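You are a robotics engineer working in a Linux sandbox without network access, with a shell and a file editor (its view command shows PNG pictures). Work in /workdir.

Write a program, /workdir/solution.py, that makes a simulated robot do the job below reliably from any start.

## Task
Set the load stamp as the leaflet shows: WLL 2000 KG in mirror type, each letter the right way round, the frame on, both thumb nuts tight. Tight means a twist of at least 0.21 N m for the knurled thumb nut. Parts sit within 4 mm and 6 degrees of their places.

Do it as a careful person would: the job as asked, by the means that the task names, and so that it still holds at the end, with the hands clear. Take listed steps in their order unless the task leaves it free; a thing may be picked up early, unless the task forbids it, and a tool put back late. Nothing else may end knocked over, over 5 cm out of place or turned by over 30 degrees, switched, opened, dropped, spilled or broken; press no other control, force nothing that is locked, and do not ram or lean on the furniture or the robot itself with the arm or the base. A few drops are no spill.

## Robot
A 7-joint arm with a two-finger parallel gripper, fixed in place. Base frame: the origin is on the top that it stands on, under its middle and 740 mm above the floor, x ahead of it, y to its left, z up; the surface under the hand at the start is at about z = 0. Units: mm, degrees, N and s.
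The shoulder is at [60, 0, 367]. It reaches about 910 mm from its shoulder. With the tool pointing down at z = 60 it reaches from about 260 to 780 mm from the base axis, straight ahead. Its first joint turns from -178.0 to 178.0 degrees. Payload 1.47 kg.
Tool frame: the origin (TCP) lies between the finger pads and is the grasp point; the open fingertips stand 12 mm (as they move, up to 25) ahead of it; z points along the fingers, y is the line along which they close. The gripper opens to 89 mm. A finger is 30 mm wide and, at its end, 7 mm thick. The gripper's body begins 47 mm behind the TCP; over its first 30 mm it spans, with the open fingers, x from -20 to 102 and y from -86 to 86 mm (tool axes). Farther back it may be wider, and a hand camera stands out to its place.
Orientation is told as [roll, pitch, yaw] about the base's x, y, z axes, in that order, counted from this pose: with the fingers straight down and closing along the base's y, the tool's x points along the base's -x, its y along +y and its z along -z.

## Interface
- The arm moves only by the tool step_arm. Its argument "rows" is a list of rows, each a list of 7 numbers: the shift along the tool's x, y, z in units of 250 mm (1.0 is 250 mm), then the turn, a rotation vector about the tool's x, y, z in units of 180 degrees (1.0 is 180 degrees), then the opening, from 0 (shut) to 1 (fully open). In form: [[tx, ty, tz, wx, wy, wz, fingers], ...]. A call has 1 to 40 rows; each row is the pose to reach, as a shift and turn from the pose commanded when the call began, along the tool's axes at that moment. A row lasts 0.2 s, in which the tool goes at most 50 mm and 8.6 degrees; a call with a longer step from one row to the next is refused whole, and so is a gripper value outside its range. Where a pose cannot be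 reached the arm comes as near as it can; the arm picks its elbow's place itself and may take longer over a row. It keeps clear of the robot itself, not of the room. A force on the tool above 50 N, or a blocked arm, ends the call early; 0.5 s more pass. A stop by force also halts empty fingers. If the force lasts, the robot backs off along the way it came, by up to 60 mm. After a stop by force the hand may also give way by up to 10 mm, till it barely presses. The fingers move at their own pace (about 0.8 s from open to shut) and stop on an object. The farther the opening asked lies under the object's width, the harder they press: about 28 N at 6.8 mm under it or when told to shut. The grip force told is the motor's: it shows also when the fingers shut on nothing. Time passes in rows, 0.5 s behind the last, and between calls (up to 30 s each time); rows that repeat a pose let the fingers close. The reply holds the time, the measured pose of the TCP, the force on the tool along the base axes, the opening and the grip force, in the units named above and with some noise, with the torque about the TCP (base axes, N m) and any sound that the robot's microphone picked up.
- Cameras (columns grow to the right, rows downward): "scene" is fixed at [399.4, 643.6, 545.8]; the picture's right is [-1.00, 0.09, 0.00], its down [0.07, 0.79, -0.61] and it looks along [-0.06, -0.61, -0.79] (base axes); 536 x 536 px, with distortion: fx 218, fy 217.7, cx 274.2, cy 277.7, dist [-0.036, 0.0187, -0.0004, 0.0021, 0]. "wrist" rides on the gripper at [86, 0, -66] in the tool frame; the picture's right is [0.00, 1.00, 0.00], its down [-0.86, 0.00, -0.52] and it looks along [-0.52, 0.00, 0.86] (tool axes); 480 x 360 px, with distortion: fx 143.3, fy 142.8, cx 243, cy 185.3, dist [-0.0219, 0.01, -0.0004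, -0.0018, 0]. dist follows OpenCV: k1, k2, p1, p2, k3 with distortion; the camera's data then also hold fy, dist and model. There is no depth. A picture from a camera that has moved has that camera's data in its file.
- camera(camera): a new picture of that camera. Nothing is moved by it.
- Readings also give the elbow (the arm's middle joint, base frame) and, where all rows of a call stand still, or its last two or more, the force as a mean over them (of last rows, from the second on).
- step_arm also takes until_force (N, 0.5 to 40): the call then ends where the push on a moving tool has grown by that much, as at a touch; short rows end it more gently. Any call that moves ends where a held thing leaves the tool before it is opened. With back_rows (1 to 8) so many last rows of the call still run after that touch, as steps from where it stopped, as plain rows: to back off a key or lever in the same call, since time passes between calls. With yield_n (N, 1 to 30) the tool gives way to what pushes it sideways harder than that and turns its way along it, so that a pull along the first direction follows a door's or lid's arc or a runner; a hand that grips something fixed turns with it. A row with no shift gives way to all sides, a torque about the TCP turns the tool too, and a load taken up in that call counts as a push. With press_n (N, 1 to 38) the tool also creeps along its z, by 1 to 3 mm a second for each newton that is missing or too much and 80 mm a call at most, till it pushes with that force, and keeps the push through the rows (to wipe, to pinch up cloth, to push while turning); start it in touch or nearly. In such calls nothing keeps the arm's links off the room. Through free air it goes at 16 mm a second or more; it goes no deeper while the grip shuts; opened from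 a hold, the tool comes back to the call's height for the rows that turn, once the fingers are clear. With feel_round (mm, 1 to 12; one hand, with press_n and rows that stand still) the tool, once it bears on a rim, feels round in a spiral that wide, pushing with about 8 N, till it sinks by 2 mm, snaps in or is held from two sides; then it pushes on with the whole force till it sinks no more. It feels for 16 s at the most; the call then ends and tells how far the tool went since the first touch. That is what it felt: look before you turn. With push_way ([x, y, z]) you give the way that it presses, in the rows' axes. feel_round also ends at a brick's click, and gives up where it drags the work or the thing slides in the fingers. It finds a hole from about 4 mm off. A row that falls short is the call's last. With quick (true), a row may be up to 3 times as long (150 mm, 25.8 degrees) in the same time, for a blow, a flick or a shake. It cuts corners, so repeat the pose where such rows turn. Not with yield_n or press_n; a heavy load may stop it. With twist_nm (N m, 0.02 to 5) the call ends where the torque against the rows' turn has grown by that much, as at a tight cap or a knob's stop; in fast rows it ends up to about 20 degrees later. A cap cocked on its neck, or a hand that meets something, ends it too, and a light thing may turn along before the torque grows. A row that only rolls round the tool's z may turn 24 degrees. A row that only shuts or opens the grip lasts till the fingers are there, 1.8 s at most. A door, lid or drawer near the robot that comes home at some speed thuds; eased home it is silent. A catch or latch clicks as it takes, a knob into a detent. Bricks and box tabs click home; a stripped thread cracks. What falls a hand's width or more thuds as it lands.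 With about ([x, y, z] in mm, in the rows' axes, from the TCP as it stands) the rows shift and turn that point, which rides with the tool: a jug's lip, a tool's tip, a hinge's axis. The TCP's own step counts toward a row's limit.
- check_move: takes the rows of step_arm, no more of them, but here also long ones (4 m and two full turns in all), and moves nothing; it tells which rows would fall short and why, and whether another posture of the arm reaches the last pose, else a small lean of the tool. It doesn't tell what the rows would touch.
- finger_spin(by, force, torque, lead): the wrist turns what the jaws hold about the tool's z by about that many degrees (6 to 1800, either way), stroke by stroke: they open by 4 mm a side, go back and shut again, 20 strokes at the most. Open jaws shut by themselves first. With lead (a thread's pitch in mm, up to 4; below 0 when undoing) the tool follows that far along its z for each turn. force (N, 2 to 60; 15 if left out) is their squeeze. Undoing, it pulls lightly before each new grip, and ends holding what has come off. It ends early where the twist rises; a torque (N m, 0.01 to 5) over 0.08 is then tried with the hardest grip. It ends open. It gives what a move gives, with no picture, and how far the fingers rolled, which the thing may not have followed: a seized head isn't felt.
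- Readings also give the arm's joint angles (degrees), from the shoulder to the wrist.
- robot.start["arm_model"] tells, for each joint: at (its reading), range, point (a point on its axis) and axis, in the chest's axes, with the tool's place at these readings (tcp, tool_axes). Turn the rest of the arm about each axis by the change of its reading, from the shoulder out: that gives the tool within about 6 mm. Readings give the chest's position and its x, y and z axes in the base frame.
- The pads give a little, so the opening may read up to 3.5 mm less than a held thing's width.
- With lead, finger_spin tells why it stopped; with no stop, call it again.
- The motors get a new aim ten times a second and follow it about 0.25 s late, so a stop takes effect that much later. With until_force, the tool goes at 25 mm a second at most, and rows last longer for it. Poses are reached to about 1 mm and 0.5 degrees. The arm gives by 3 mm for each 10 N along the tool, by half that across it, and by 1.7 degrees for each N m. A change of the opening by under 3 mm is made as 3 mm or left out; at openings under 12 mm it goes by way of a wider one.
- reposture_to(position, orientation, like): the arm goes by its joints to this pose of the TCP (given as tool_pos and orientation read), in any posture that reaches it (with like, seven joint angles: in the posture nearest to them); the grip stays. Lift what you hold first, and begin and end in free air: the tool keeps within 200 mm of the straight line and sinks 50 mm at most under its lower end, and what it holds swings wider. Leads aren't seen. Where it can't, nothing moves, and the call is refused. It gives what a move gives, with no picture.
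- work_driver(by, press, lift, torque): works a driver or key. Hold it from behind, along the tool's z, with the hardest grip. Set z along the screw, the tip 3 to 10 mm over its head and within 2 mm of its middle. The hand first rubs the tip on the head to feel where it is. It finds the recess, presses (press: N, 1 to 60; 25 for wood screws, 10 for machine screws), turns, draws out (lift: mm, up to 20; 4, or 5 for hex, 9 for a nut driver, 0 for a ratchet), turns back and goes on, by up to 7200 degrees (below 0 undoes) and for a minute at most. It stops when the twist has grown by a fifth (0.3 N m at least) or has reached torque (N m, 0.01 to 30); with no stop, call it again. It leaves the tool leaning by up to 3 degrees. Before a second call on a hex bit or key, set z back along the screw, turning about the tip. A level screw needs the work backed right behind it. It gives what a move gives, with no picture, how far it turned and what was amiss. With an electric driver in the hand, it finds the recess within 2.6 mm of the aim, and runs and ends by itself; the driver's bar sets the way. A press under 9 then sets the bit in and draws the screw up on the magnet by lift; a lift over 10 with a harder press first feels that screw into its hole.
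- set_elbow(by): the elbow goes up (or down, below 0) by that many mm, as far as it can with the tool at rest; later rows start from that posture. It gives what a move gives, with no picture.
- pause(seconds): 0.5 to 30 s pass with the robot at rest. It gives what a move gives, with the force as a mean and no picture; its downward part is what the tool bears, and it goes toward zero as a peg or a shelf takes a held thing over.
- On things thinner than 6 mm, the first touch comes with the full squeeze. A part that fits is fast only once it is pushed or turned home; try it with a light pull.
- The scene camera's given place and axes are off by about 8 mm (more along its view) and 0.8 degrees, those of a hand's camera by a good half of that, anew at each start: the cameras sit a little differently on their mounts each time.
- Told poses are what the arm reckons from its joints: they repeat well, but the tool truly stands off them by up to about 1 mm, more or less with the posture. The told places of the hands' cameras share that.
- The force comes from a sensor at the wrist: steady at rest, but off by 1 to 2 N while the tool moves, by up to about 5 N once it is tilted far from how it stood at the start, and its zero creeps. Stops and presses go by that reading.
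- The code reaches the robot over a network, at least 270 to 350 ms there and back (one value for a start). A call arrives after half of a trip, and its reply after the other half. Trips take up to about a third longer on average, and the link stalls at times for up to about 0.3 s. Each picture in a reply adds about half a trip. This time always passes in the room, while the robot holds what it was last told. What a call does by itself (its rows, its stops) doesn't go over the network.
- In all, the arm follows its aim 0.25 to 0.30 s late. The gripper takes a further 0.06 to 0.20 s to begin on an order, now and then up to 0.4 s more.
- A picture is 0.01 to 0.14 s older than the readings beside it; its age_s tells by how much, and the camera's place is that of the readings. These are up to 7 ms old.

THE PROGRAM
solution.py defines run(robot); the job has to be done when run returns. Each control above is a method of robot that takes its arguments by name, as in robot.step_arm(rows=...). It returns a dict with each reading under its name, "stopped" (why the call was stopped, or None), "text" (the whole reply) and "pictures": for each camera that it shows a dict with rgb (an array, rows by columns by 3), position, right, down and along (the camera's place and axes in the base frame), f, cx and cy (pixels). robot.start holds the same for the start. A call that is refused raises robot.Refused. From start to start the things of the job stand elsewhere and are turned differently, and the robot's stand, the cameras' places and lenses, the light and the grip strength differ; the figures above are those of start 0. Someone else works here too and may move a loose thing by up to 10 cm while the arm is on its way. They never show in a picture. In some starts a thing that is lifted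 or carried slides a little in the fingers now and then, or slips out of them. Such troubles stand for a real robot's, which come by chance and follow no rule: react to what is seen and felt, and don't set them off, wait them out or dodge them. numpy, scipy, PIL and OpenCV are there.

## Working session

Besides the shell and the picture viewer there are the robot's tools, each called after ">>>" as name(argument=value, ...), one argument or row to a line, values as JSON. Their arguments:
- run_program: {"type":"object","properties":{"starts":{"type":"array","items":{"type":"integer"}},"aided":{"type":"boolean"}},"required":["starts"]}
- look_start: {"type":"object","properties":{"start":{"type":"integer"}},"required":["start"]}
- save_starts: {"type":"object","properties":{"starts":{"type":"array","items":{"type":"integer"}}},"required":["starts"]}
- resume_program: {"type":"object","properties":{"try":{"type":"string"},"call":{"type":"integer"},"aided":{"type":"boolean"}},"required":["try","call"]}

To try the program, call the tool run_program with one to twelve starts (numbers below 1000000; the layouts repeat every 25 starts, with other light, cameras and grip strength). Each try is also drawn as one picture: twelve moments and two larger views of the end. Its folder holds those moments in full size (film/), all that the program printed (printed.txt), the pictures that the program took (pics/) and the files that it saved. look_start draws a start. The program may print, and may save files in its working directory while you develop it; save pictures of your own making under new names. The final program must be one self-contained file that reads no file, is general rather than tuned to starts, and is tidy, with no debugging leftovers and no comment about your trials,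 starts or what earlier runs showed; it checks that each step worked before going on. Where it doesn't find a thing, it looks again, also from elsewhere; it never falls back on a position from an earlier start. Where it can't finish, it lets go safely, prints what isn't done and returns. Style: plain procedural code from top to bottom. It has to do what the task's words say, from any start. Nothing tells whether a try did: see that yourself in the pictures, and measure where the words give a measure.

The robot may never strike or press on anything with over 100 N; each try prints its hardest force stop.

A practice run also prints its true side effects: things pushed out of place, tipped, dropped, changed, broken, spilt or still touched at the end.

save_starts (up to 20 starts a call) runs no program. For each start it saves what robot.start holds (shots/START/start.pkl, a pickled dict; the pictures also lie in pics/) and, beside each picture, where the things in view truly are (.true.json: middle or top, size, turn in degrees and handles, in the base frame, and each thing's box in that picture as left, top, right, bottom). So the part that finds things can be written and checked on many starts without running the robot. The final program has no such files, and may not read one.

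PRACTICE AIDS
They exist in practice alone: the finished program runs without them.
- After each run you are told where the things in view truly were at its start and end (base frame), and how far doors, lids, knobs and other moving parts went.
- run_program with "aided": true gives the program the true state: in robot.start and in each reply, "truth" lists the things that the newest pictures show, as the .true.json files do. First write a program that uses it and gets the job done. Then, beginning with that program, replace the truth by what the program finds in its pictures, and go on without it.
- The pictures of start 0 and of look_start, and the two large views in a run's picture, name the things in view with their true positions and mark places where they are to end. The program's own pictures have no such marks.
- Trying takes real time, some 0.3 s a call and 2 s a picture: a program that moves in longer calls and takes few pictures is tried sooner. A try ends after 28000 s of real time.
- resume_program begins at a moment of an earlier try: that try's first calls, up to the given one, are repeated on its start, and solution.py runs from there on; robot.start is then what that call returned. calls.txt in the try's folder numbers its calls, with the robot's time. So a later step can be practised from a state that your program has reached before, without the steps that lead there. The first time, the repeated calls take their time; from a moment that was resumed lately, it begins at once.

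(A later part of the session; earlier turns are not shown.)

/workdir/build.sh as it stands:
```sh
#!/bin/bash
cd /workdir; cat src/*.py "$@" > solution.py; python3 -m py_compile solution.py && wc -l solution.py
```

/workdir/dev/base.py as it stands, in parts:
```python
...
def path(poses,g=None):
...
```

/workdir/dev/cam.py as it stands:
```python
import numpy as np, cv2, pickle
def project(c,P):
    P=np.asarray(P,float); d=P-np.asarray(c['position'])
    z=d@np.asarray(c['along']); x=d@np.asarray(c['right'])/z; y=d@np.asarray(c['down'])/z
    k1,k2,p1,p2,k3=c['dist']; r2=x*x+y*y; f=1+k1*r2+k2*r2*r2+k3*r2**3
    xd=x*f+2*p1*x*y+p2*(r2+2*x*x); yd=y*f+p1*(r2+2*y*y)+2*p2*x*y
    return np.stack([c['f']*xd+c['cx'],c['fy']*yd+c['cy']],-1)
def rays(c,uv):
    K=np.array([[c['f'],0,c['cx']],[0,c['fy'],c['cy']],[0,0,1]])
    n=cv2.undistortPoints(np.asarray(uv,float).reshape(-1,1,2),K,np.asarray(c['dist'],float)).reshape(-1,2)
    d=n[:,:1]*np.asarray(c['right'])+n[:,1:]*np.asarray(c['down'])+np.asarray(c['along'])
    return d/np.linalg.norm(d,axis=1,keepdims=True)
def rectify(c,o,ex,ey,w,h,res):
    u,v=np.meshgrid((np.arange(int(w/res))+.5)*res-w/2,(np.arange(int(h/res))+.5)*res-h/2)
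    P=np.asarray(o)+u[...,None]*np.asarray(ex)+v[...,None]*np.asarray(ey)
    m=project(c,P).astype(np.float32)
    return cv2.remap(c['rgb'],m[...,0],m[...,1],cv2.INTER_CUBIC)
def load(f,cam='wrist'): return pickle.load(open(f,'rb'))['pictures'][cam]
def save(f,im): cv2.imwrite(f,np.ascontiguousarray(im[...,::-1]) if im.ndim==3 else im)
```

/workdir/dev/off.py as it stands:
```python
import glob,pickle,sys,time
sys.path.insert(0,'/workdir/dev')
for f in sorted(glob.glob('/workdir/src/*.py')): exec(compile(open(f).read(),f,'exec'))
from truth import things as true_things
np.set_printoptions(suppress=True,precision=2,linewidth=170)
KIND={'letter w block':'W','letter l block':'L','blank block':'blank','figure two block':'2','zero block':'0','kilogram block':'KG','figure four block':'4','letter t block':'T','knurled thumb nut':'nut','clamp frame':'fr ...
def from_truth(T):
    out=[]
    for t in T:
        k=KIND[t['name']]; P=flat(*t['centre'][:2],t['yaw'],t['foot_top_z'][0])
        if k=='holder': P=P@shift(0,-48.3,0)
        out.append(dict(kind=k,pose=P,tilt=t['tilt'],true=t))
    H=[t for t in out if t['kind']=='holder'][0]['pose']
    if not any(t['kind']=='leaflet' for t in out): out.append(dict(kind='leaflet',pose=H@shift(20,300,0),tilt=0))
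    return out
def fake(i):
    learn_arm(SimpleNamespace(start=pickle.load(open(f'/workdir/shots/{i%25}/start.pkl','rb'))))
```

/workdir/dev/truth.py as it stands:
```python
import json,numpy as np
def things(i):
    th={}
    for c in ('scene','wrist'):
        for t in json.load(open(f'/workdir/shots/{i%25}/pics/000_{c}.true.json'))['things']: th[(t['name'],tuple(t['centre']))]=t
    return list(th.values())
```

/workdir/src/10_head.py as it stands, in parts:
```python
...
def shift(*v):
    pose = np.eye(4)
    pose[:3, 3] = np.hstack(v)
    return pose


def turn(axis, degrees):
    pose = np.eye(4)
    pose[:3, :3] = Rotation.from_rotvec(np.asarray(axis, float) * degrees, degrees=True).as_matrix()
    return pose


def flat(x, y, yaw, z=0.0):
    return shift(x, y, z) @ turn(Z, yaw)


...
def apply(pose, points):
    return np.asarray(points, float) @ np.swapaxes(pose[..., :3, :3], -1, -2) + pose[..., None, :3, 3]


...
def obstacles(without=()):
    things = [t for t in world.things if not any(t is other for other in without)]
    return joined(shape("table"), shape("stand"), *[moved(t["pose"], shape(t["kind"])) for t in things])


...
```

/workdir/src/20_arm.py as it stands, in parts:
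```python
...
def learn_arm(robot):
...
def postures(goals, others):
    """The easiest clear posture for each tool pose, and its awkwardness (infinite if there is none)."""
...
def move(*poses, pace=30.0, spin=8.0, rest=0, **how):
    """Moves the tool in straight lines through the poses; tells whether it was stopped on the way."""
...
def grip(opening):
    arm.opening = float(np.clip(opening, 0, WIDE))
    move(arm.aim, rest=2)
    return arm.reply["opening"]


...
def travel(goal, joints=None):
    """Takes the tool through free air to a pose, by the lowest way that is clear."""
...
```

View /workdir/start0/pics/000_scene.png

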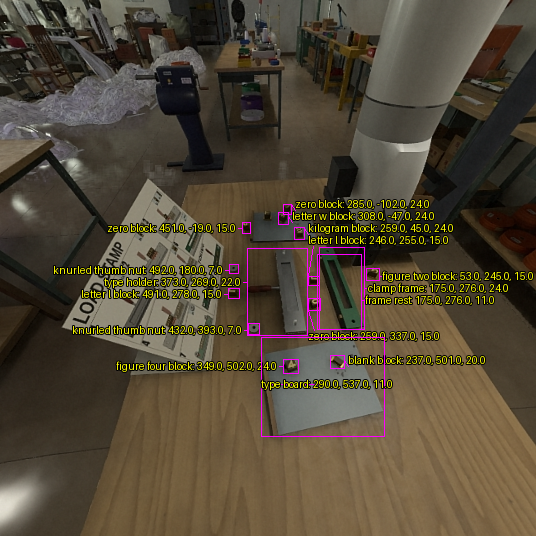

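View /workdir/shots/0/pics/000_wrist.png

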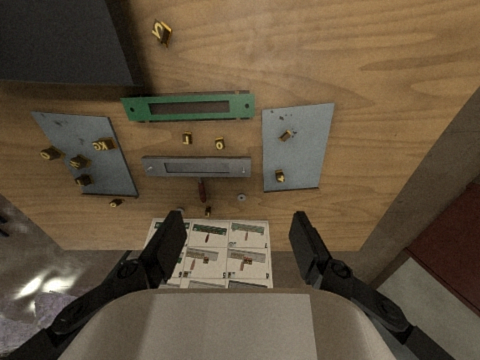

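```bash
cd /workdir && cat > dev/aid.py <<'EOF'

# ---- dev only
import pickle, json, time
np.set_printoptions(suppress=True,precision=2,linewidth=170)
KIND={'letter w block':'W','letter l block':'L','blank block':'blank','figure two block':'2','zero block':'0','kilogram block':'KG','figure four block':'4','letter t block':'T','knurled thumb nut':'nut','clamp frame':'frame','type holder':'holder','frame rest':'rest','type board':'board','leaflet':'leaflet'}
def from_truth(T):
    out=[]
    for t in T:
        k=KIND[t['name']]; P=flat(*t['centre'][:2],t['yaw'],t['foot_top_z'][0])
        if k=='holder': P=P@shift(0,-48.3,0)
        out.append(dict(kind=k,pose=P,tilt=t['tilt'],true=t))
    H=[t for t in out if t['kind']=='holder'][0]['pose']
    if not any(t['kind']=='leaflet' for t in out): out.append(dict(kind='leaflet',pose=H@shift(20,300,0),tilt=0))
    return out
def kinds(k): return [t for t in world.things if t['kind']==k]
NS=[0]
def dsnap(name='wrist'):
    r=arm.robot.camera(camera=name); NS[0]+=1
    pickle.dump(r,open(f'snap{NS[0]:03d}.pkl','wb'))
    return r
def show(tag):
    H=kinds('holder')[0]['pose']; p=inv(H)@arm.pose
    print(tag,'uvz',at(p),'F',arm.force@H[:3,:3],'T',np.array(arm.reply['torque'])@H[:3,:3],'op',arm.reply['opening'],arm.reply['grip_force'],'|',arm.reply['stopped'])
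EOF
cat > dev/e1.py <<'EOF'
def run(robot):
    learn_arm(robot)
    world.things=from_truth(robot.start['truth'])
    H=kinds('holder')[0]['pose']
    b=kinds('W')[0]
    best=None
    for s in (0,180):
        hold=shift(-3,0,13+25.2)@turn(Z,s)@DOWN
        j,c=postures([b['pose']@hold,H@shift(76,0,17)@hold],obstacles([b]))
        print(s,j,c)
        if best is None or c.sum()<best[0]: best=(c.sum(),hold)
    hold=best[1]
    g=b['pose']@hold
    grip(45)
    travel(shift(0,0,60)@g); show('above')
    move(g,rest=1); show('at')
    grip(0); show('gripped'); print(arm.reply['text'])
    arm.held,arm.hold=b,hold
    move(shift(0,0,60)@g,rest=2); show('up'); dsnap()
    P=H@shift(60,0,16.6)@hold
    travel(shift(0,0,50)@P); show('over'); dsnap()
    move(shift(0,0,10)@P,rest=3); show('near'); dsnap()
    move(shift(0,0,-4)@P,pace=2,until_force=4); show('down'); print(arm.reply['text'])
    move(arm.aim,rest=3); show('rest'); dsnap()
    move(arm.aim,rest=10,press_n=8,feel_round=3); show('felt'); print(arm.reply['text']); dsnap()
    move(shift(0,0,2)@arm.aim,rest=3); show('eased')
    A=arm.aim.copy()
    for d in ((0,1),(0,-1)):
        for k in range(0,5):
            move(shift(H[:3,:3]@[0,d[1]*k,0])@A,rest=3); show(f'v {d[1]*k}')
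        move(A,rest=2)
    move(shift(H[:3,:3]@[25,0,0])@A,pace=2,until_force=3); show('slid')
    A=arm.aim.copy()
    for k in range(0,5):
        move(shift(H[:3,:3]@[k,0,0])@A,rest=3); show(f'u {k}')
    move(A,rest=2); dsnap()
    grip(32); move(shift(0,0,50)@arm.aim,rest=2); dsnap(); print([ (t['name'],t['centre'],t['yaw'],t['foot_top_z']) for t in dsnap()['truth'] if 'w block' in t['name'] or 'holder' in t['name']])
EOF
./build.sh dev/aid.py dev/e1.py
```

```text
421 solution.py
```

>>> run_program(
  starts=[0],
  aided=true,
)

```text
start 0: the program ran to its end; ended at 64 s after 40 calls; force stops 0; side effects: none; picture: runs/011_start0/film.png
truly, at the start (base frame, mm): letter w block middle [308.0, -47.0, 24.0], turned -43.0 degrees; letter l block middle [246.0, 255.0, 15.0], turned 84.0 degrees; letter l block middle [491.0, 278.0, 15.0], turned 84.0 degrees; blank block middle [237.0, 501.0, 20.0], turned -133.0 degrees; figure two block middle [53.0, 245.0, 15.0], turned 55.0 degrees; zero block middle [451.0, -19.0, 15.0], turned -161.0 degrees; zero block middle [259.0, 337.0, 15.0], turned 101.0 degrees; zero block middle [285.0, -102.0, 24.0], turned -51.0 degrees; kilogram block middle [259.0, 45.0, 24.0], turned 95.0 degrees; clamp frame middle [175.0, 276.0, 24.0], turned -88.0 degrees; knurled thumb nut middle [432.0, 393.0, 7.0], turned -65.0 degrees; knurled thumb nut middle [492.0, 180.0, 7.0], turned 51.0 degrees; figure four block middle [349.0, 502.0, 24.0], turned -78.0 degrees; type holder middle [373.0, 269.0, 22.0], turned -90.0 degrees; frame rest middle [175.0, 276.0, 11.0], turned -88.0 degrees; type board middle [290.0, 537.0, 11.0], turned -84.0 degrees
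truly, at the end (base frame, mm): letter w block middle [323.0, 193.0, 30.0], turned -90.0 degrees; letter l block middle [246.0, 255.0, 15.0], turned 84.0 degrees; letter l block middle [491.0, 278.0, 15.0], turned 84.0 degrees; blank block middle [237.0, 501.0, 20.0], turned -133.0 degrees; figure two block middle [53.0, 245.0, 15.0], turned 55.0 degrees; zero block middle [451.0, -19.0, 15.0], turned -161.0 degrees; zero block middle [259.0, 337.0, 15.0], turned 101.0 degrees; zero block middle [285.0, -102.0, 24.0], turned -51.0 degrees; clamp frame middle [175.0, 276.0, 24.0], turned -88.0 degrees; knurled thumb nut middle [432.0, 393.0, 7.0], turned -65.0 degrees; knurled thumb nut middle [492.0, 180.0, 7.0], turned 51.0 degrees; type holder middle [372.0, 269.0, 22.0], turned -90.0 degrees; frame rest middle [175.0, 276.0, 11.0], turned -88.0 degrees; type board middle [312.0, -24.0, 11.0], turned -93.0 degrees; letter t block middle [365.0, -67.0, 24.0], turned -99.0 degrees; leaflet middle [632.0, 279.0, 133.0], turned -91.0 degrees
stopped in row 11: it sank and bears again, or is held from two sides; the commanded pose is now the measured one
t: 24.0
tool_pos: [323.0, 213.6, 52.6]
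orientation: [-0.1, -0.1, -89.9]
wrist_force: [0.6, 0.2, 0.1]
mean force: [-0.28, -0.61, 5.15]
torque: [0.01, -0.06, 0.0]
opening: 22.1
grip_force: 27.7
joint angles: [35.1, 18.3, 2.6, 154.2, -5.7, 7.8, -46.8]
elbow: [173.9, 83.0, 628.9]
joints allow a turn about the tool's z of: [280.0, -170.0]
the tool went since the first touch: [-2.5, 1.1, -7.4]
chest position: [0.0, -0.0, 367.2]
chest axes: [[1.0, 0.0, 0.0], [0.0, 1.0, 0.0], [0.0, 0.0, 1.0]]
stopped in row 11: it sank and bears again, or is held from two sides; the commanded pose is now the measured one
eased uvz [55.5 -1.4 54.7] F [-0.24  0.39 -1.49] T [ 0.02 -0.01 -0.01] op 22.1 27.8 | None
v 0 uvz [55.5 -1.4 54.7] F [-0.27  0.26 -1.42] T [ 0.03 -0.02  0.  ] op 22.1 28.3 | None
v 1 uvz [55.5 -0.8 54.7] F [ 0.14 -0.29 -1.38] T [0.02 0.05 0.  ] op 22.1 27.9 | None
v 2 uvz [55.8 -0.6 54.8] F [ 0.47 -2.13 -1.95] T [-0.05  0.04 -0.05] op 22.1 27.5 | None
v 3 uvz [55.5 -0.4 53.9] F [ 0.66 -4.44 -0.4 ] T [-0.17 -0.04 -0.08] op 22.1 27.9 | None
v 4 uvz [55.5 -0.4 53.9] F [-1.06 -6.12 -0.71] T [-0.24  0.03 -0.09] op 22.1 27.9 | None
v 0 uvz [55.5 -1.7 54.5] F [ 0.11  0.28 -1.48] T [-0.01  0.    0.01] op 22.1 27.5 | None
v -1 uvz [55.1 -2.  55.4] F [ 0.03  2.1  -1.73] T [ 0.09  0.03 -0.02] op 22.1 27.8 | None
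v -2 uvz [55.1 -2.1 55.4] F [ 0.69  4.2  -1.46] T [ 0.09 -0.03 -0.02] op 22.1 27.8 | None
v -3 uvz [55.1 -2.3 55.5] F [ 1.32  5.92 -2.19] T [ 0.16 -0.04 -0.04] op 22.1 27.6 | None
v -4 uvz [55.1 -2.4 55.6] F [ 1.95  7.42 -2.95] T [ 0.25 -0.05 -0.05] op 22.1 27.9 | None
slid uvz [72.9 -1.8 54.4] F [-0.8  0.4 -1.3] T [ 0.01  0.02 -0.01] op 22.1 28.2 | stopped in row 12: the force on the tool changed by as much as was asked; the commanded pose now lies on the row's line, as far along as the tool got
u 0 uvz [72.9 -1.8 54.4] F [-0.7   0.17 -1.35] T [ 0.02 -0.   -0.01] op 22.1 28.1 | None
u 1 uvz [73.  -1.8 54.9] F [-2.66  0.03 -2.11] T [ 0.01  0.06 -0.03] op 22.1 27.3 | None
u 2 uvz [73.1 -1.8 54.9] F [-4.47 -0.54 -1.15] T [-0.03  0.1  -0.07] op 22.1 27.9 | None
u 3 uvz [73.2 -1.7 55.1] F [-6.35 -0.75 -1.66] T [-0.02  0.19 -0.1 ] op 22.1 27.8 | None
u 4 uvz [73.2 -1.6 55.1] F [-8.54 -2.27 -1.63] T [-0.11  0.25 -0.17] op 22.1 28.6 | None
[('letter w block', [323.0, 193.0, 30.0], -90.0, [15.0, 46.0]), ('type holder', [372.0, 269.0, 22.0], -90.0, [0.0, 44.0])]
```

```bash
cd /workdir && head -70 runs/011_start0/printed.txt; cat runs/011_start0/calls.txt | head -50
```

```text
0 [[-28.85  15.27   2.45 164.43 -64.27   0.72 -99.19]
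 [ 32.73  16.83   2.41 156.2   -5.71   7.03 -49.26]] [1.04 0.07]
180 [[  8.91  15.33  -3.17 164.3   65.09   0.93 -16.21]
 [ 45.33  17.    -5.75 155.97  13.32   7.3  116.65]] [0.89 0.28]
above uvz [313.8 -19.3 107.2] F [ 0.2 -0.1 -0.1] T [0.03 0.02 0.  ] op 45.1 0.2 | None
at uvz [313.6 -19.   46.4] F [0.1 0.2 0.3] T [-0.03  0.02  0.  ] op 45.1 0.1 | None
gripped uvz [313.6 -19.1  46.5] F [0.14 0.08 0.33] T [-0.   -0.03  0.  ] op 22.1 28.2 | None
t: 7.6
tool_pos: [305.6, -44.6, 46.5]
orientation: [-0.2, 0.1, -42.9]
wrist_force: [-0.2, -0.2, 0.5]
mean force: [0.08, -0.14, 0.33]
torque: [-0.03, 0.0, 0.0]
opening: 22.1
grip_force: 28.2
joint angles: [-9.5, 13.2, 2.0, 170.2, 9.3, -3.3, -153.9]
elbow: [177.0, -18.0, 640.2]
joints allow a turn about the tool's z of: [360.0, -80.0]
chest position: [0.0, -0.0, 367.2]
chest axes: [[1.0, 0.0, 0.0], [0.0, 1.0, 0.0], [0.0, 0.0, 1.0]]
up uvz [314.8 -18.7 107. ] F [ 0.02 -0.3  -0.99] T [ 0.01  0.02 -0.01] op 22.1 28.2 | None
over uvz [ 57.2  -0.4 104.5] F [-0.2  0.  -1.6] T [ 0.01 -0.03  0.01] op 22.1 27.7 | None
near uvz [56.9  0.3 65. ] F [-0.33  0.25 -1.84] T [-0.01 -0.01  0.  ] op 22.1 27.9 | None
down uvz [56.5  0.7 60. ] F [-0.1  0.3  0.3] T [-0.04 -0.03  0.01] op 22.1 28.0 | stopped in row 5: the force on the tool changed by as much as was asked; the commanded pose now lies on the row's line, as far along as the tool got
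t: 17.5
tool_pos: [325.4, 212.5, 60.0]
orientation: [0.0, -0.1, -90.1]
wrist_force: [0.3, 0.1, 0.3]
torque: [-0.03, 0.04, 0.01]
opening: 22.1
grip_force: 28.0
joint angles: [35.0, 16.6, 2.6, 154.4, -5.3, 9.1, -47.2]
elbow: [168.1, 79.1, 632.8]
joints allow a turn about the tool's z of: [280.0, -170.0]
chest position: [0.0, -0.0, 367.2]
chest axes: [[1.0, 0.0, 0.0], [0.0, 1.0, 0.0], [0.0, 0.0, 1.0]]
stopped in row 5: the force on the tool changed by as much as was asked; the commanded pose now lies on the row's line, as far along as the tool got
rest uvz [56.5  0.7 60. ] F [-0.17  0.39  0.1 ] T [-0.02 -0.03  0.  ] op 22.1 27.5 | None
felt uvz [55.4 -1.7 52.6] F [ 0.61 -0.28  5.15] T [0.06 0.01 0.  ] op 22.1 27.7 | stopped in row 11: it sank and bears again, or is held from two sides; the commanded pose is now the measured one
t: 24.0
tool_pos: [323.0, 213.6, 52.6]
orientation: [-0.1, -0.1, -89.9]
wrist_force: [0.6, 0.2, 0.1]
mean force: [-0.28, -0.61, 5.15]
torque: [0.01, -0.06, 0.0]
opening: 22.1
grip_force: 27.7
joint angles: [35.1, 18.3, 2.6, 154.2, -5.7, 7.8, -46.8]
elbow: [173.9, 83.0, 628.9]
joints allow a turn about the tool's z of: [280.0, -170.0]
the tool went since the first touch: [-2.5, 1.1, -7.4]
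chest position: [0.0, -0.0, 367.2]
chest axes: [[1.0, 0.0, 0.0], [0.0, 1.0, 0.0], [0.0, 0.0, 1.0]]
stopped in row 11: it sank and bears again, or is held from two sides; the commanded pose is now the measured one
eased uvz [55.5 -1.4 54.7] F [-0.24  0.39 -1.49] T [ 0.02 -0.01 -0.01] op 22.1 27.8 | None
v 0 uvz [55.5 -1.4 54.7] F [-0.27  0.26 -1.42] T [ 0.03 -0.02  0.  ] op 22.1 28.3 | None
v 1 uvz [55.5 -0.8 54.7] F [ 0.14 -0.29 -1.38] T [0.02 0.05 0.  ] op 22.1 27.9 | None
v 2 uvz [55.8 -0.6 54.8] F [ 0.47 -2.13 -1.95] T [-0.05  0.04 -0.05] op 22.1 27.5 | None
v 3 uvz [55.5 -0.4 53.9] F [ 0.66 -4.44 -0.4 ] T [-0.17 -0.04 -0.08] op 22.1 27.9 | None
v 4 uvz [55.5 -0.4 53.9] F [-1.06 -6.12 -0.71] T [-0.24  0.03 -0.09] op 22.1 27.9 | None
v 0 uvz [55.5 -1.7 54.5] F [ 0.11  0.28 -1.48] T [-0.01  0.    0.01] op 22.1 27.5 | None
v -1 uvz [55.1 -2.  55.4] F [ 0.03  2.1  -1.73] T [ 0.09  0.03 -0.02] op 22.1 27.8 | None
v -2 uvz [55.1 -2.1 55.4] F [ 0.69  4.2  -1.46] T [ 0.09 -0.03 -0.02] op 22.1 27.8 | None
v -3 uvz [55.1 -2.3 55.5] F [ 1.32  5.92 -2.19] T [ 0.16 -0.04 -0.04] op 22.1 27.6 | None
v -4 uvz [55.1 -2.4 55.6] F [ 1.95  7.42 -2.95] T [ 0.25 -0.05 -0.05] op 22.1 27.9 | None
slid uvz [72.9 -1.8 54.4] F [-0.8  0.4 -1.3] T [ 0.01  0.02 -0.01] op 22.1 28.2 | stopped in row 12: the force on the tool changed by as much as was asked; the commanded pose now lies on the row's line, as far along as the tool got
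u 0 uvz [72.9 -1.8 54.4] F [-0.7   0.17 -1.35] T [ 0.02 -0.   -0.01] op 22.1 28.1 | None
u 1 uvz [73.  -1.8 54.9] F [-2.66  0.03 -2.11] T [ 0.01  0.06 -0.03] op 22.1 27.3 | None
u 2 uvz [73.1 -1.8 54.9] F [-4.47 -0.54 -1.15] T [-0.03  0.1  -0.07] op 22.1 27.9 | None
u 3 uvz [73.2 -1.7 55.1] F [-6.35 -0.75 -1.66] T [-0.02  0.19 -0.1 ] op 22.1 27.8 | None
1 1.8 s step_arm
2 4.1 s reposture_to
3 5.7 s step_arm
4 7.6 s step_arm
5 9.3 s step_arm
6 9.6 s camera
7 12.7 s reposture_to
8 13.0 s camera
9 15.1 s step_arm
10 15.4 s camera
11 17.5 s step_arm
12 19.2 s step_arm
13 19.5 s camera
14 24.0 s step_arm
15 24.3 s camera
16 26.2 s step_arm
17 28.0 s step_arm
18 29.7 s step_arm
19 31.4 s step_arm
20 33.0 s step_arm
21 34.9 s step_arm
22 36.4 s step_arm
23 38.0 s step_arm
24 39.8 s step_arm
25 41.4 s step_arm
26 43.1 s step_arm
27 44.8 s step_arm
28 46.2 s step_arm
29 49.4 s step_arm
30 51.1 s step_arm
31 52.8 s step_arm
32 54.5 s step_arm
33 56.1 s step_arm
34 57.8 s step_arm
35 59.3 s step_arm
36 59.6 s camera
37 61.7 s step_arm
38 63.4 s step_arm
39 63.7 s camera
40 64.2 s camera
```

View /workdir/runs/011_start0/film.png

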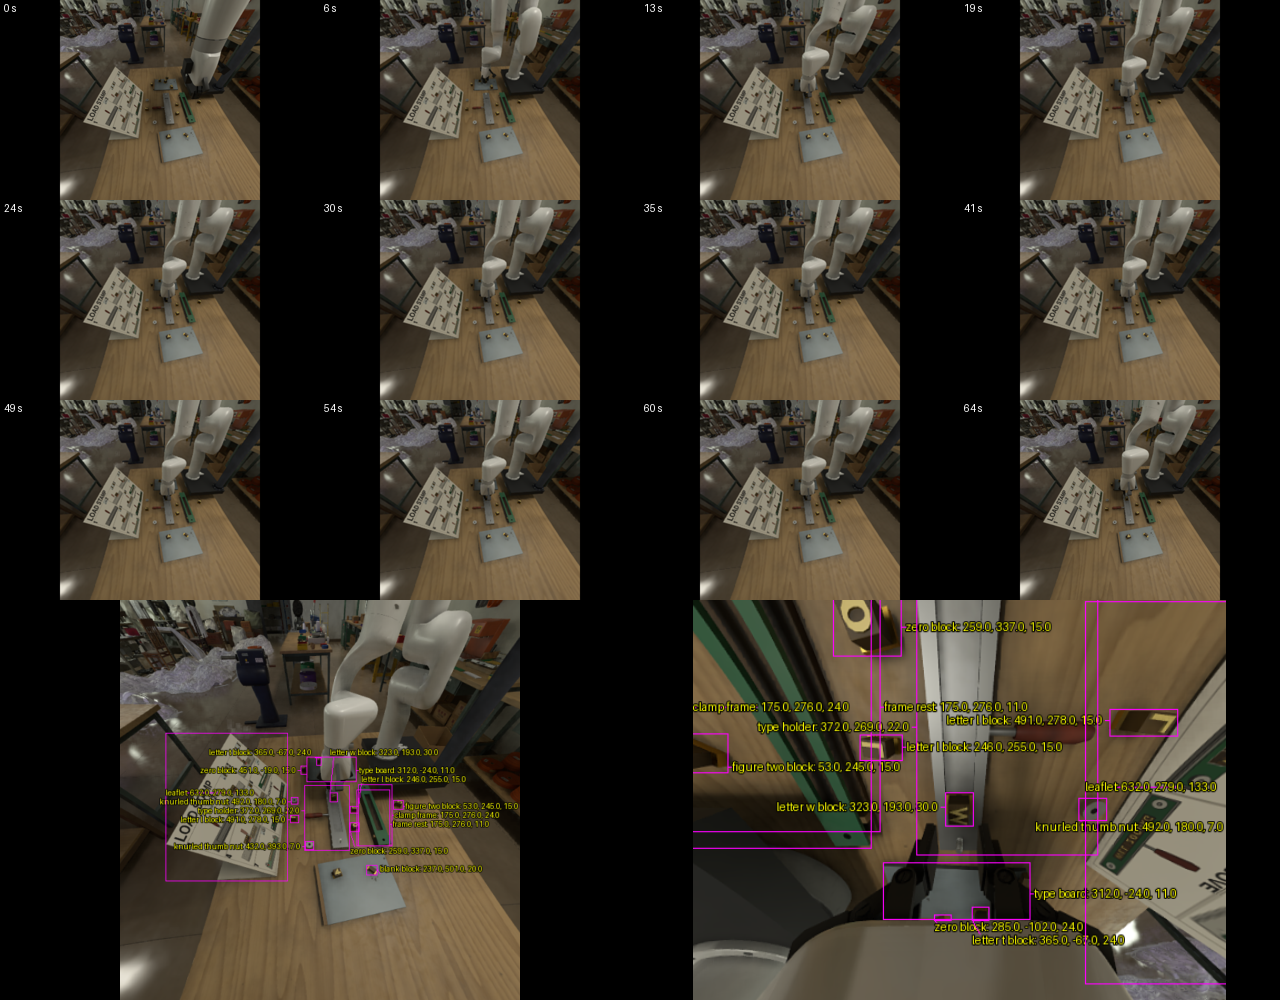

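```bash
cd /workdir
python3 - <<'EOF'
import sys; sys.path.insert(0,'dev')
from cam import *
ims=[load(f'runs/005_start21/snap{n:03d}.pkl')['rgb'] for n in (1,11,15,19,31,53,57,61,47)]
im=np.vstack([np.hstack(ims[r*3:r*3+3]) for r in range(3)])
save('tmp/a.png',im)
EOF
```

```text
(no output)
```

View /workdir/tmp/a.png

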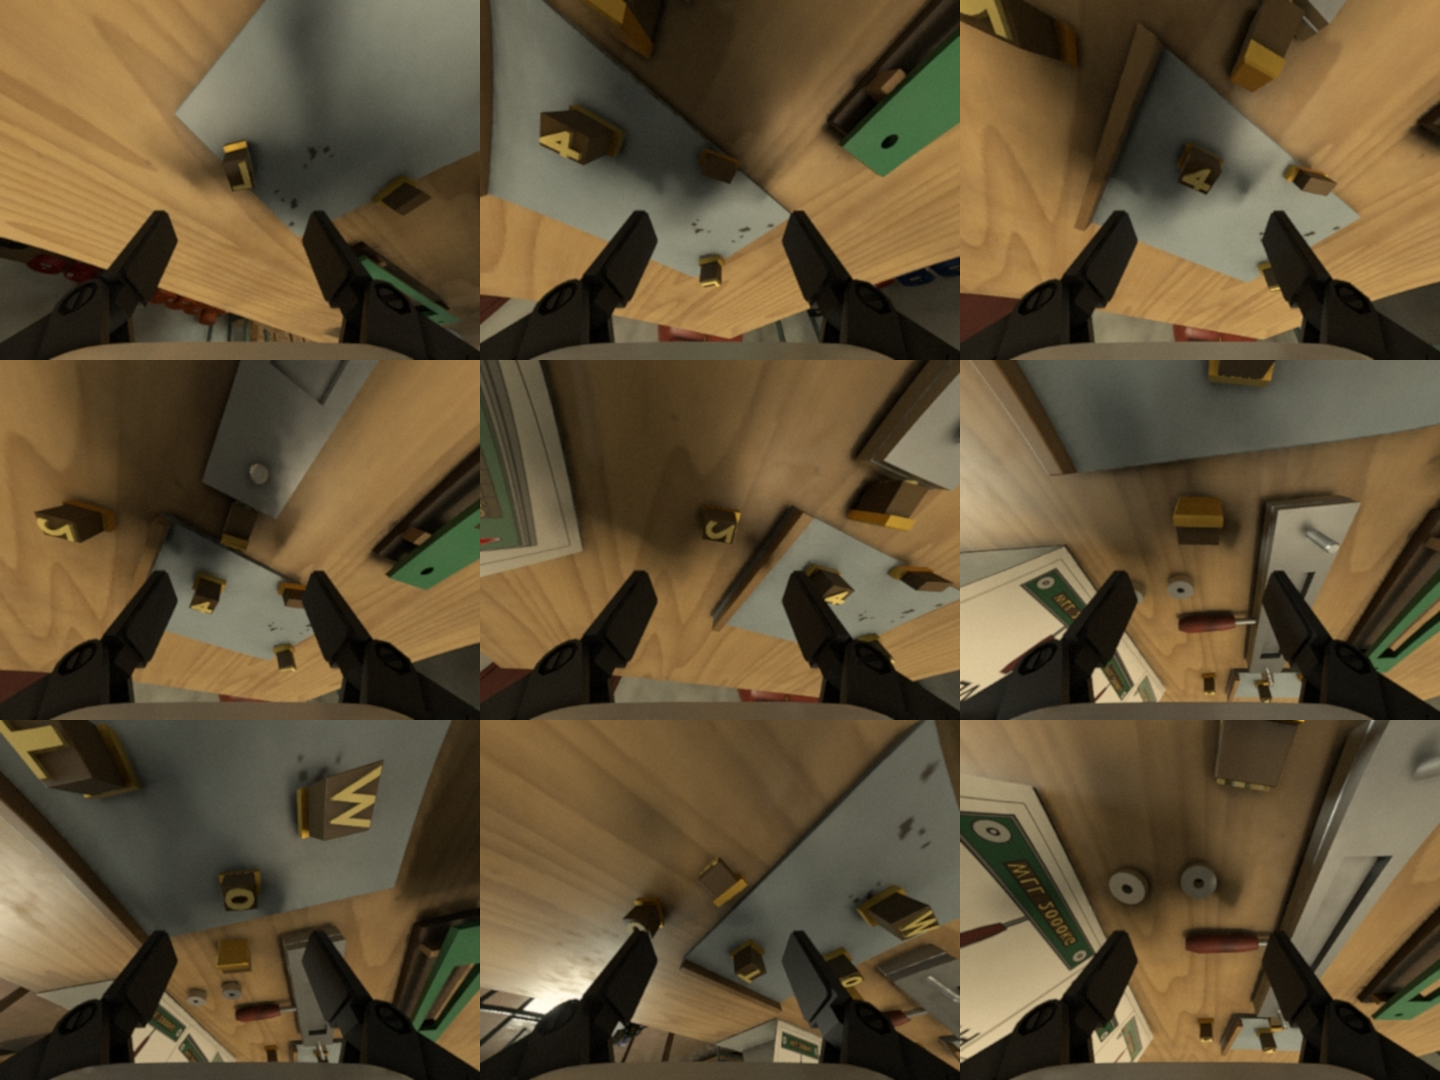

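```bash
cd /workdir && python3 - <<'EOF'
exec(open('dev/off.py').read())
for i in range(25):
    T=from_truth(true_things(i)); B=[t for t in T if t['kind']=='board']
    s=''
    for t in T:
        if t['tilt']>1 or (t['kind']=='nut' and t['true']['foot_top_z'][0]>0):
            d=[np.round(apply(inv(b['pose']),[t['true']['centre']])[0,:2]) for b in B]
            d=min(d,key=lambda v:np.hypot(*v)) if d else None
            s+=f"  {t['kind']} tilt {t['tilt']} z{t['true']['foot_top_z']} b{d} r{np.hypot(t['true']['centre'][0]-60,t['true']['centre'][1]):.0f};"
    print(i,len([t for t in T if t['kind'] in WIDTH]),s)
EOF
cat runs/011_start0/pics/006_wrist.json; ls runs/011_start0/pics; df -h . | tail -1
```

```text
0 10 
1 10 
2 10   L tilt 21 z[0.0, 39.0] b[-101.  -91.] r690;  2 tilt 22 z[0.0, 41.0] b[ -19. -134.] r601;
3 10 
4 9   L tilt 90 z[0.0, 16.0] bNone r796;
5 10   0 tilt 101 z[-4.0, 31.0] b[-629. -243.] r606;
6 10   blank tilt 90 z[0.0, 12.0] b[101.  83.] r653;  0 tilt 90 z[0.0, 19.0] b[430.  -0.] r365;
7 10   0 tilt 17 z[0.0, 39.0] b[697. -43.] r340;
8 10 
9 10   2 tilt 22 z[0.0, 41.0] b[-99. -48.] r727;  0 tilt 90 z[0.0, 19.0] b[-118.  107.] r807;
10 9   KG tilt 23 z[0.0, 39.0] bNone r299;
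11 9   0 tilt 90 z[0.0, 19.0] bNone r190;
12 10 
13 10   L tilt 22 z[0.0, 39.0] b[100.  59.] r322;
14 10 
15 10   W tilt 101 z[-4.0, 31.0] b[-121.  -92.] r235;
16 10   L tilt 90 z[0.0, 16.0] bNone r238;
17 10   blank tilt 90 z[0.0, 12.0] b[-619. -206.] r402;  KG tilt 90 z[0.0, 32.0] b[117. -11.] r817;
18 9   0 tilt 90 z[0.0, 19.0] bNone r286;
19 10 
20 9   blank tilt 90 z[0.0, 12.0] b[-101.  -37.] r796;  2 tilt 90 z[0.0, 18.0] b[   4. -146.] r679;
21 10   L tilt 90 z[0.0, 16.0] b[653. 189.] r243;  0 tilt 101 z[-4.0, 31.0] b[114.  65.] r550;  KG tilt 101 z[-4.0, 31.0] b[411. 186.] r339;
22 9   0 tilt 90 z[0.0, 19.0] b[115.  73.] r570;
23 9   blank tilt 23 z[0.0, 32.0] bNone r333;
24 10   L tilt 22 z[0.0, 41.0] b[-432. -145.] r648;  L tilt 90 z[0.0, 16.0] b[-101.  -57.] r389;
000_scene.json
000_scene.png
000_wrist.json
000_wrist.png
007_wrist.json
007_wrist.png
010_wrist.json
010_wrist.png
012_wrist.json
012_wrist.png
016_wrist.json
016_wrist.png
018_wrist.json
018_wrist.png
045_wrist.json
045_wrist.png
049_wrist.json
049_wrist.png
050_wrist.json
050_wrist.png
/dev/vda        252G  1.5G   80G   2% /cat: runs/011_start0/pics/006_wrist.json: No such file or directory
```

```bash
cd /workdir && cat runs/011_start0/pics/007_wrist.json; echo; python3 - <<'EOF'
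import pickle
r=pickle.load(open('runs/011_start0/snap001.pkl','rb'))
print({k:v for k,v in r['pictures']['wrist'].items() if k!='rgb'}); print(r['text']); print(r['truth'][:2])
s=pickle.load(open('shots/0/start.pkl','rb')); print(s.keys()); print(s['arm_model'])
EOF
```

```text
{"position": [242.5, 13.0, 174.0], "right": [0.6809, 0.7323, -0.0027], "down": [0.628, -0.582, 0.5167], "along": [0.3769, -0.3536, -0.8562], "f": 143.3, "cx": 243.0, "cy": 185.3, "fy": 142.8, "dist": [-0.0219, 0.01, -0.0004, -0.0018, 0], "model": "radial", "age_s": 0.045}
{'position': array([242.5,  13. , 174. ]), 'right': array([ 0.6809,  0.7323, -0.0027]), 'down': array([ 0.628 , -0.582 ,  0.5167]), 'along': array([ 0.3769, -0.3536, -0.8562]), 'f': 143.3, 'cx': 243.0, 'cy': 185.3, 'fy': 142.8, 'dist': array([-0.0219,  0.01  , -0.0004, -0.0018,  0.    ]), 'model': 'radial', 'age_s': 0.045}
taken
[{'name': 'letter w block', 'centre': [308.0, -48.0, 84.0], 'size': [26.0, 30.0, 30.0], 'yaw': -43.0, 'tilt': 0, 'foot_top_z': [69.0, 100.0]}, {'name': 'letter l block', 'centre': [246.0, 255.0, 15.0], 'size': [16.0, 30.0, 30.0], 'yaw': 84.0, 'tilt': 0, 'foot_top_z': [0.0, 31.0]}]
dict_keys(['stopped', 'text', 't', 'tool_pos', 'orientation', 'wrist_force', 'torque', 'opening', 'grip_force', 'joint angles', 'elbow', 'chest position', 'chest axes', 'pictures', 'arm_model'])
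{'at': [56.48, -5.68, 7.51, 125.4, 0.85, 60.24, -116.47], 'range': [[-175.0, 175.0], [-116.0, 118.0], [-175.0, 175.0], [-3.0, 181.0], [-175.0, 175.0], [-95.0, 178.0], [-175.0, 175.0]], 'point': [[60.0, 0.0, 0.0], [60.0, 0.0, 0.0], [44.0, -24.2, 291.6], [66.9, 22.8, 296.7], [215.5, 323.9, 194.0], [215.5, 323.9, 194.0], [249.3, 391.9, 97.0]], 'axis': [[0.0, 0.0, 1.0], [-0.8337, 0.5522, 0.0], [-0.0547, -0.0825, 0.9951], [-0.8984, 0.439, -0.0129], [0.3869, 0.7771, -0.4964], [-0.8952, 0.4457, 0.0], [0.0, 0.0, -1.0]], 'slides': [False, False, False, False, False, False, False], 'tcp': [249.3, 391.9, -52.8], 'tool_axes': [[-1.0, -0.0001, 0.0], [-0.0001, 1.0, 0.0], [0.0, 0.0, -1.0]]}
```

```bash
cd /workdir && python3 - <<'EOF'
import cv2,numpy as np
ims=[cv2.imread(f'shots/{i}/pics/000_wrist.png') for i in (1,2,5,7,8,11,16,17,20)]
cv2.imwrite('tmp/a.png',np.vstack([np.hstack(ims[r*3:r*3+3]) for r in range(3)]))
EOF
```

```text
(no output)
```

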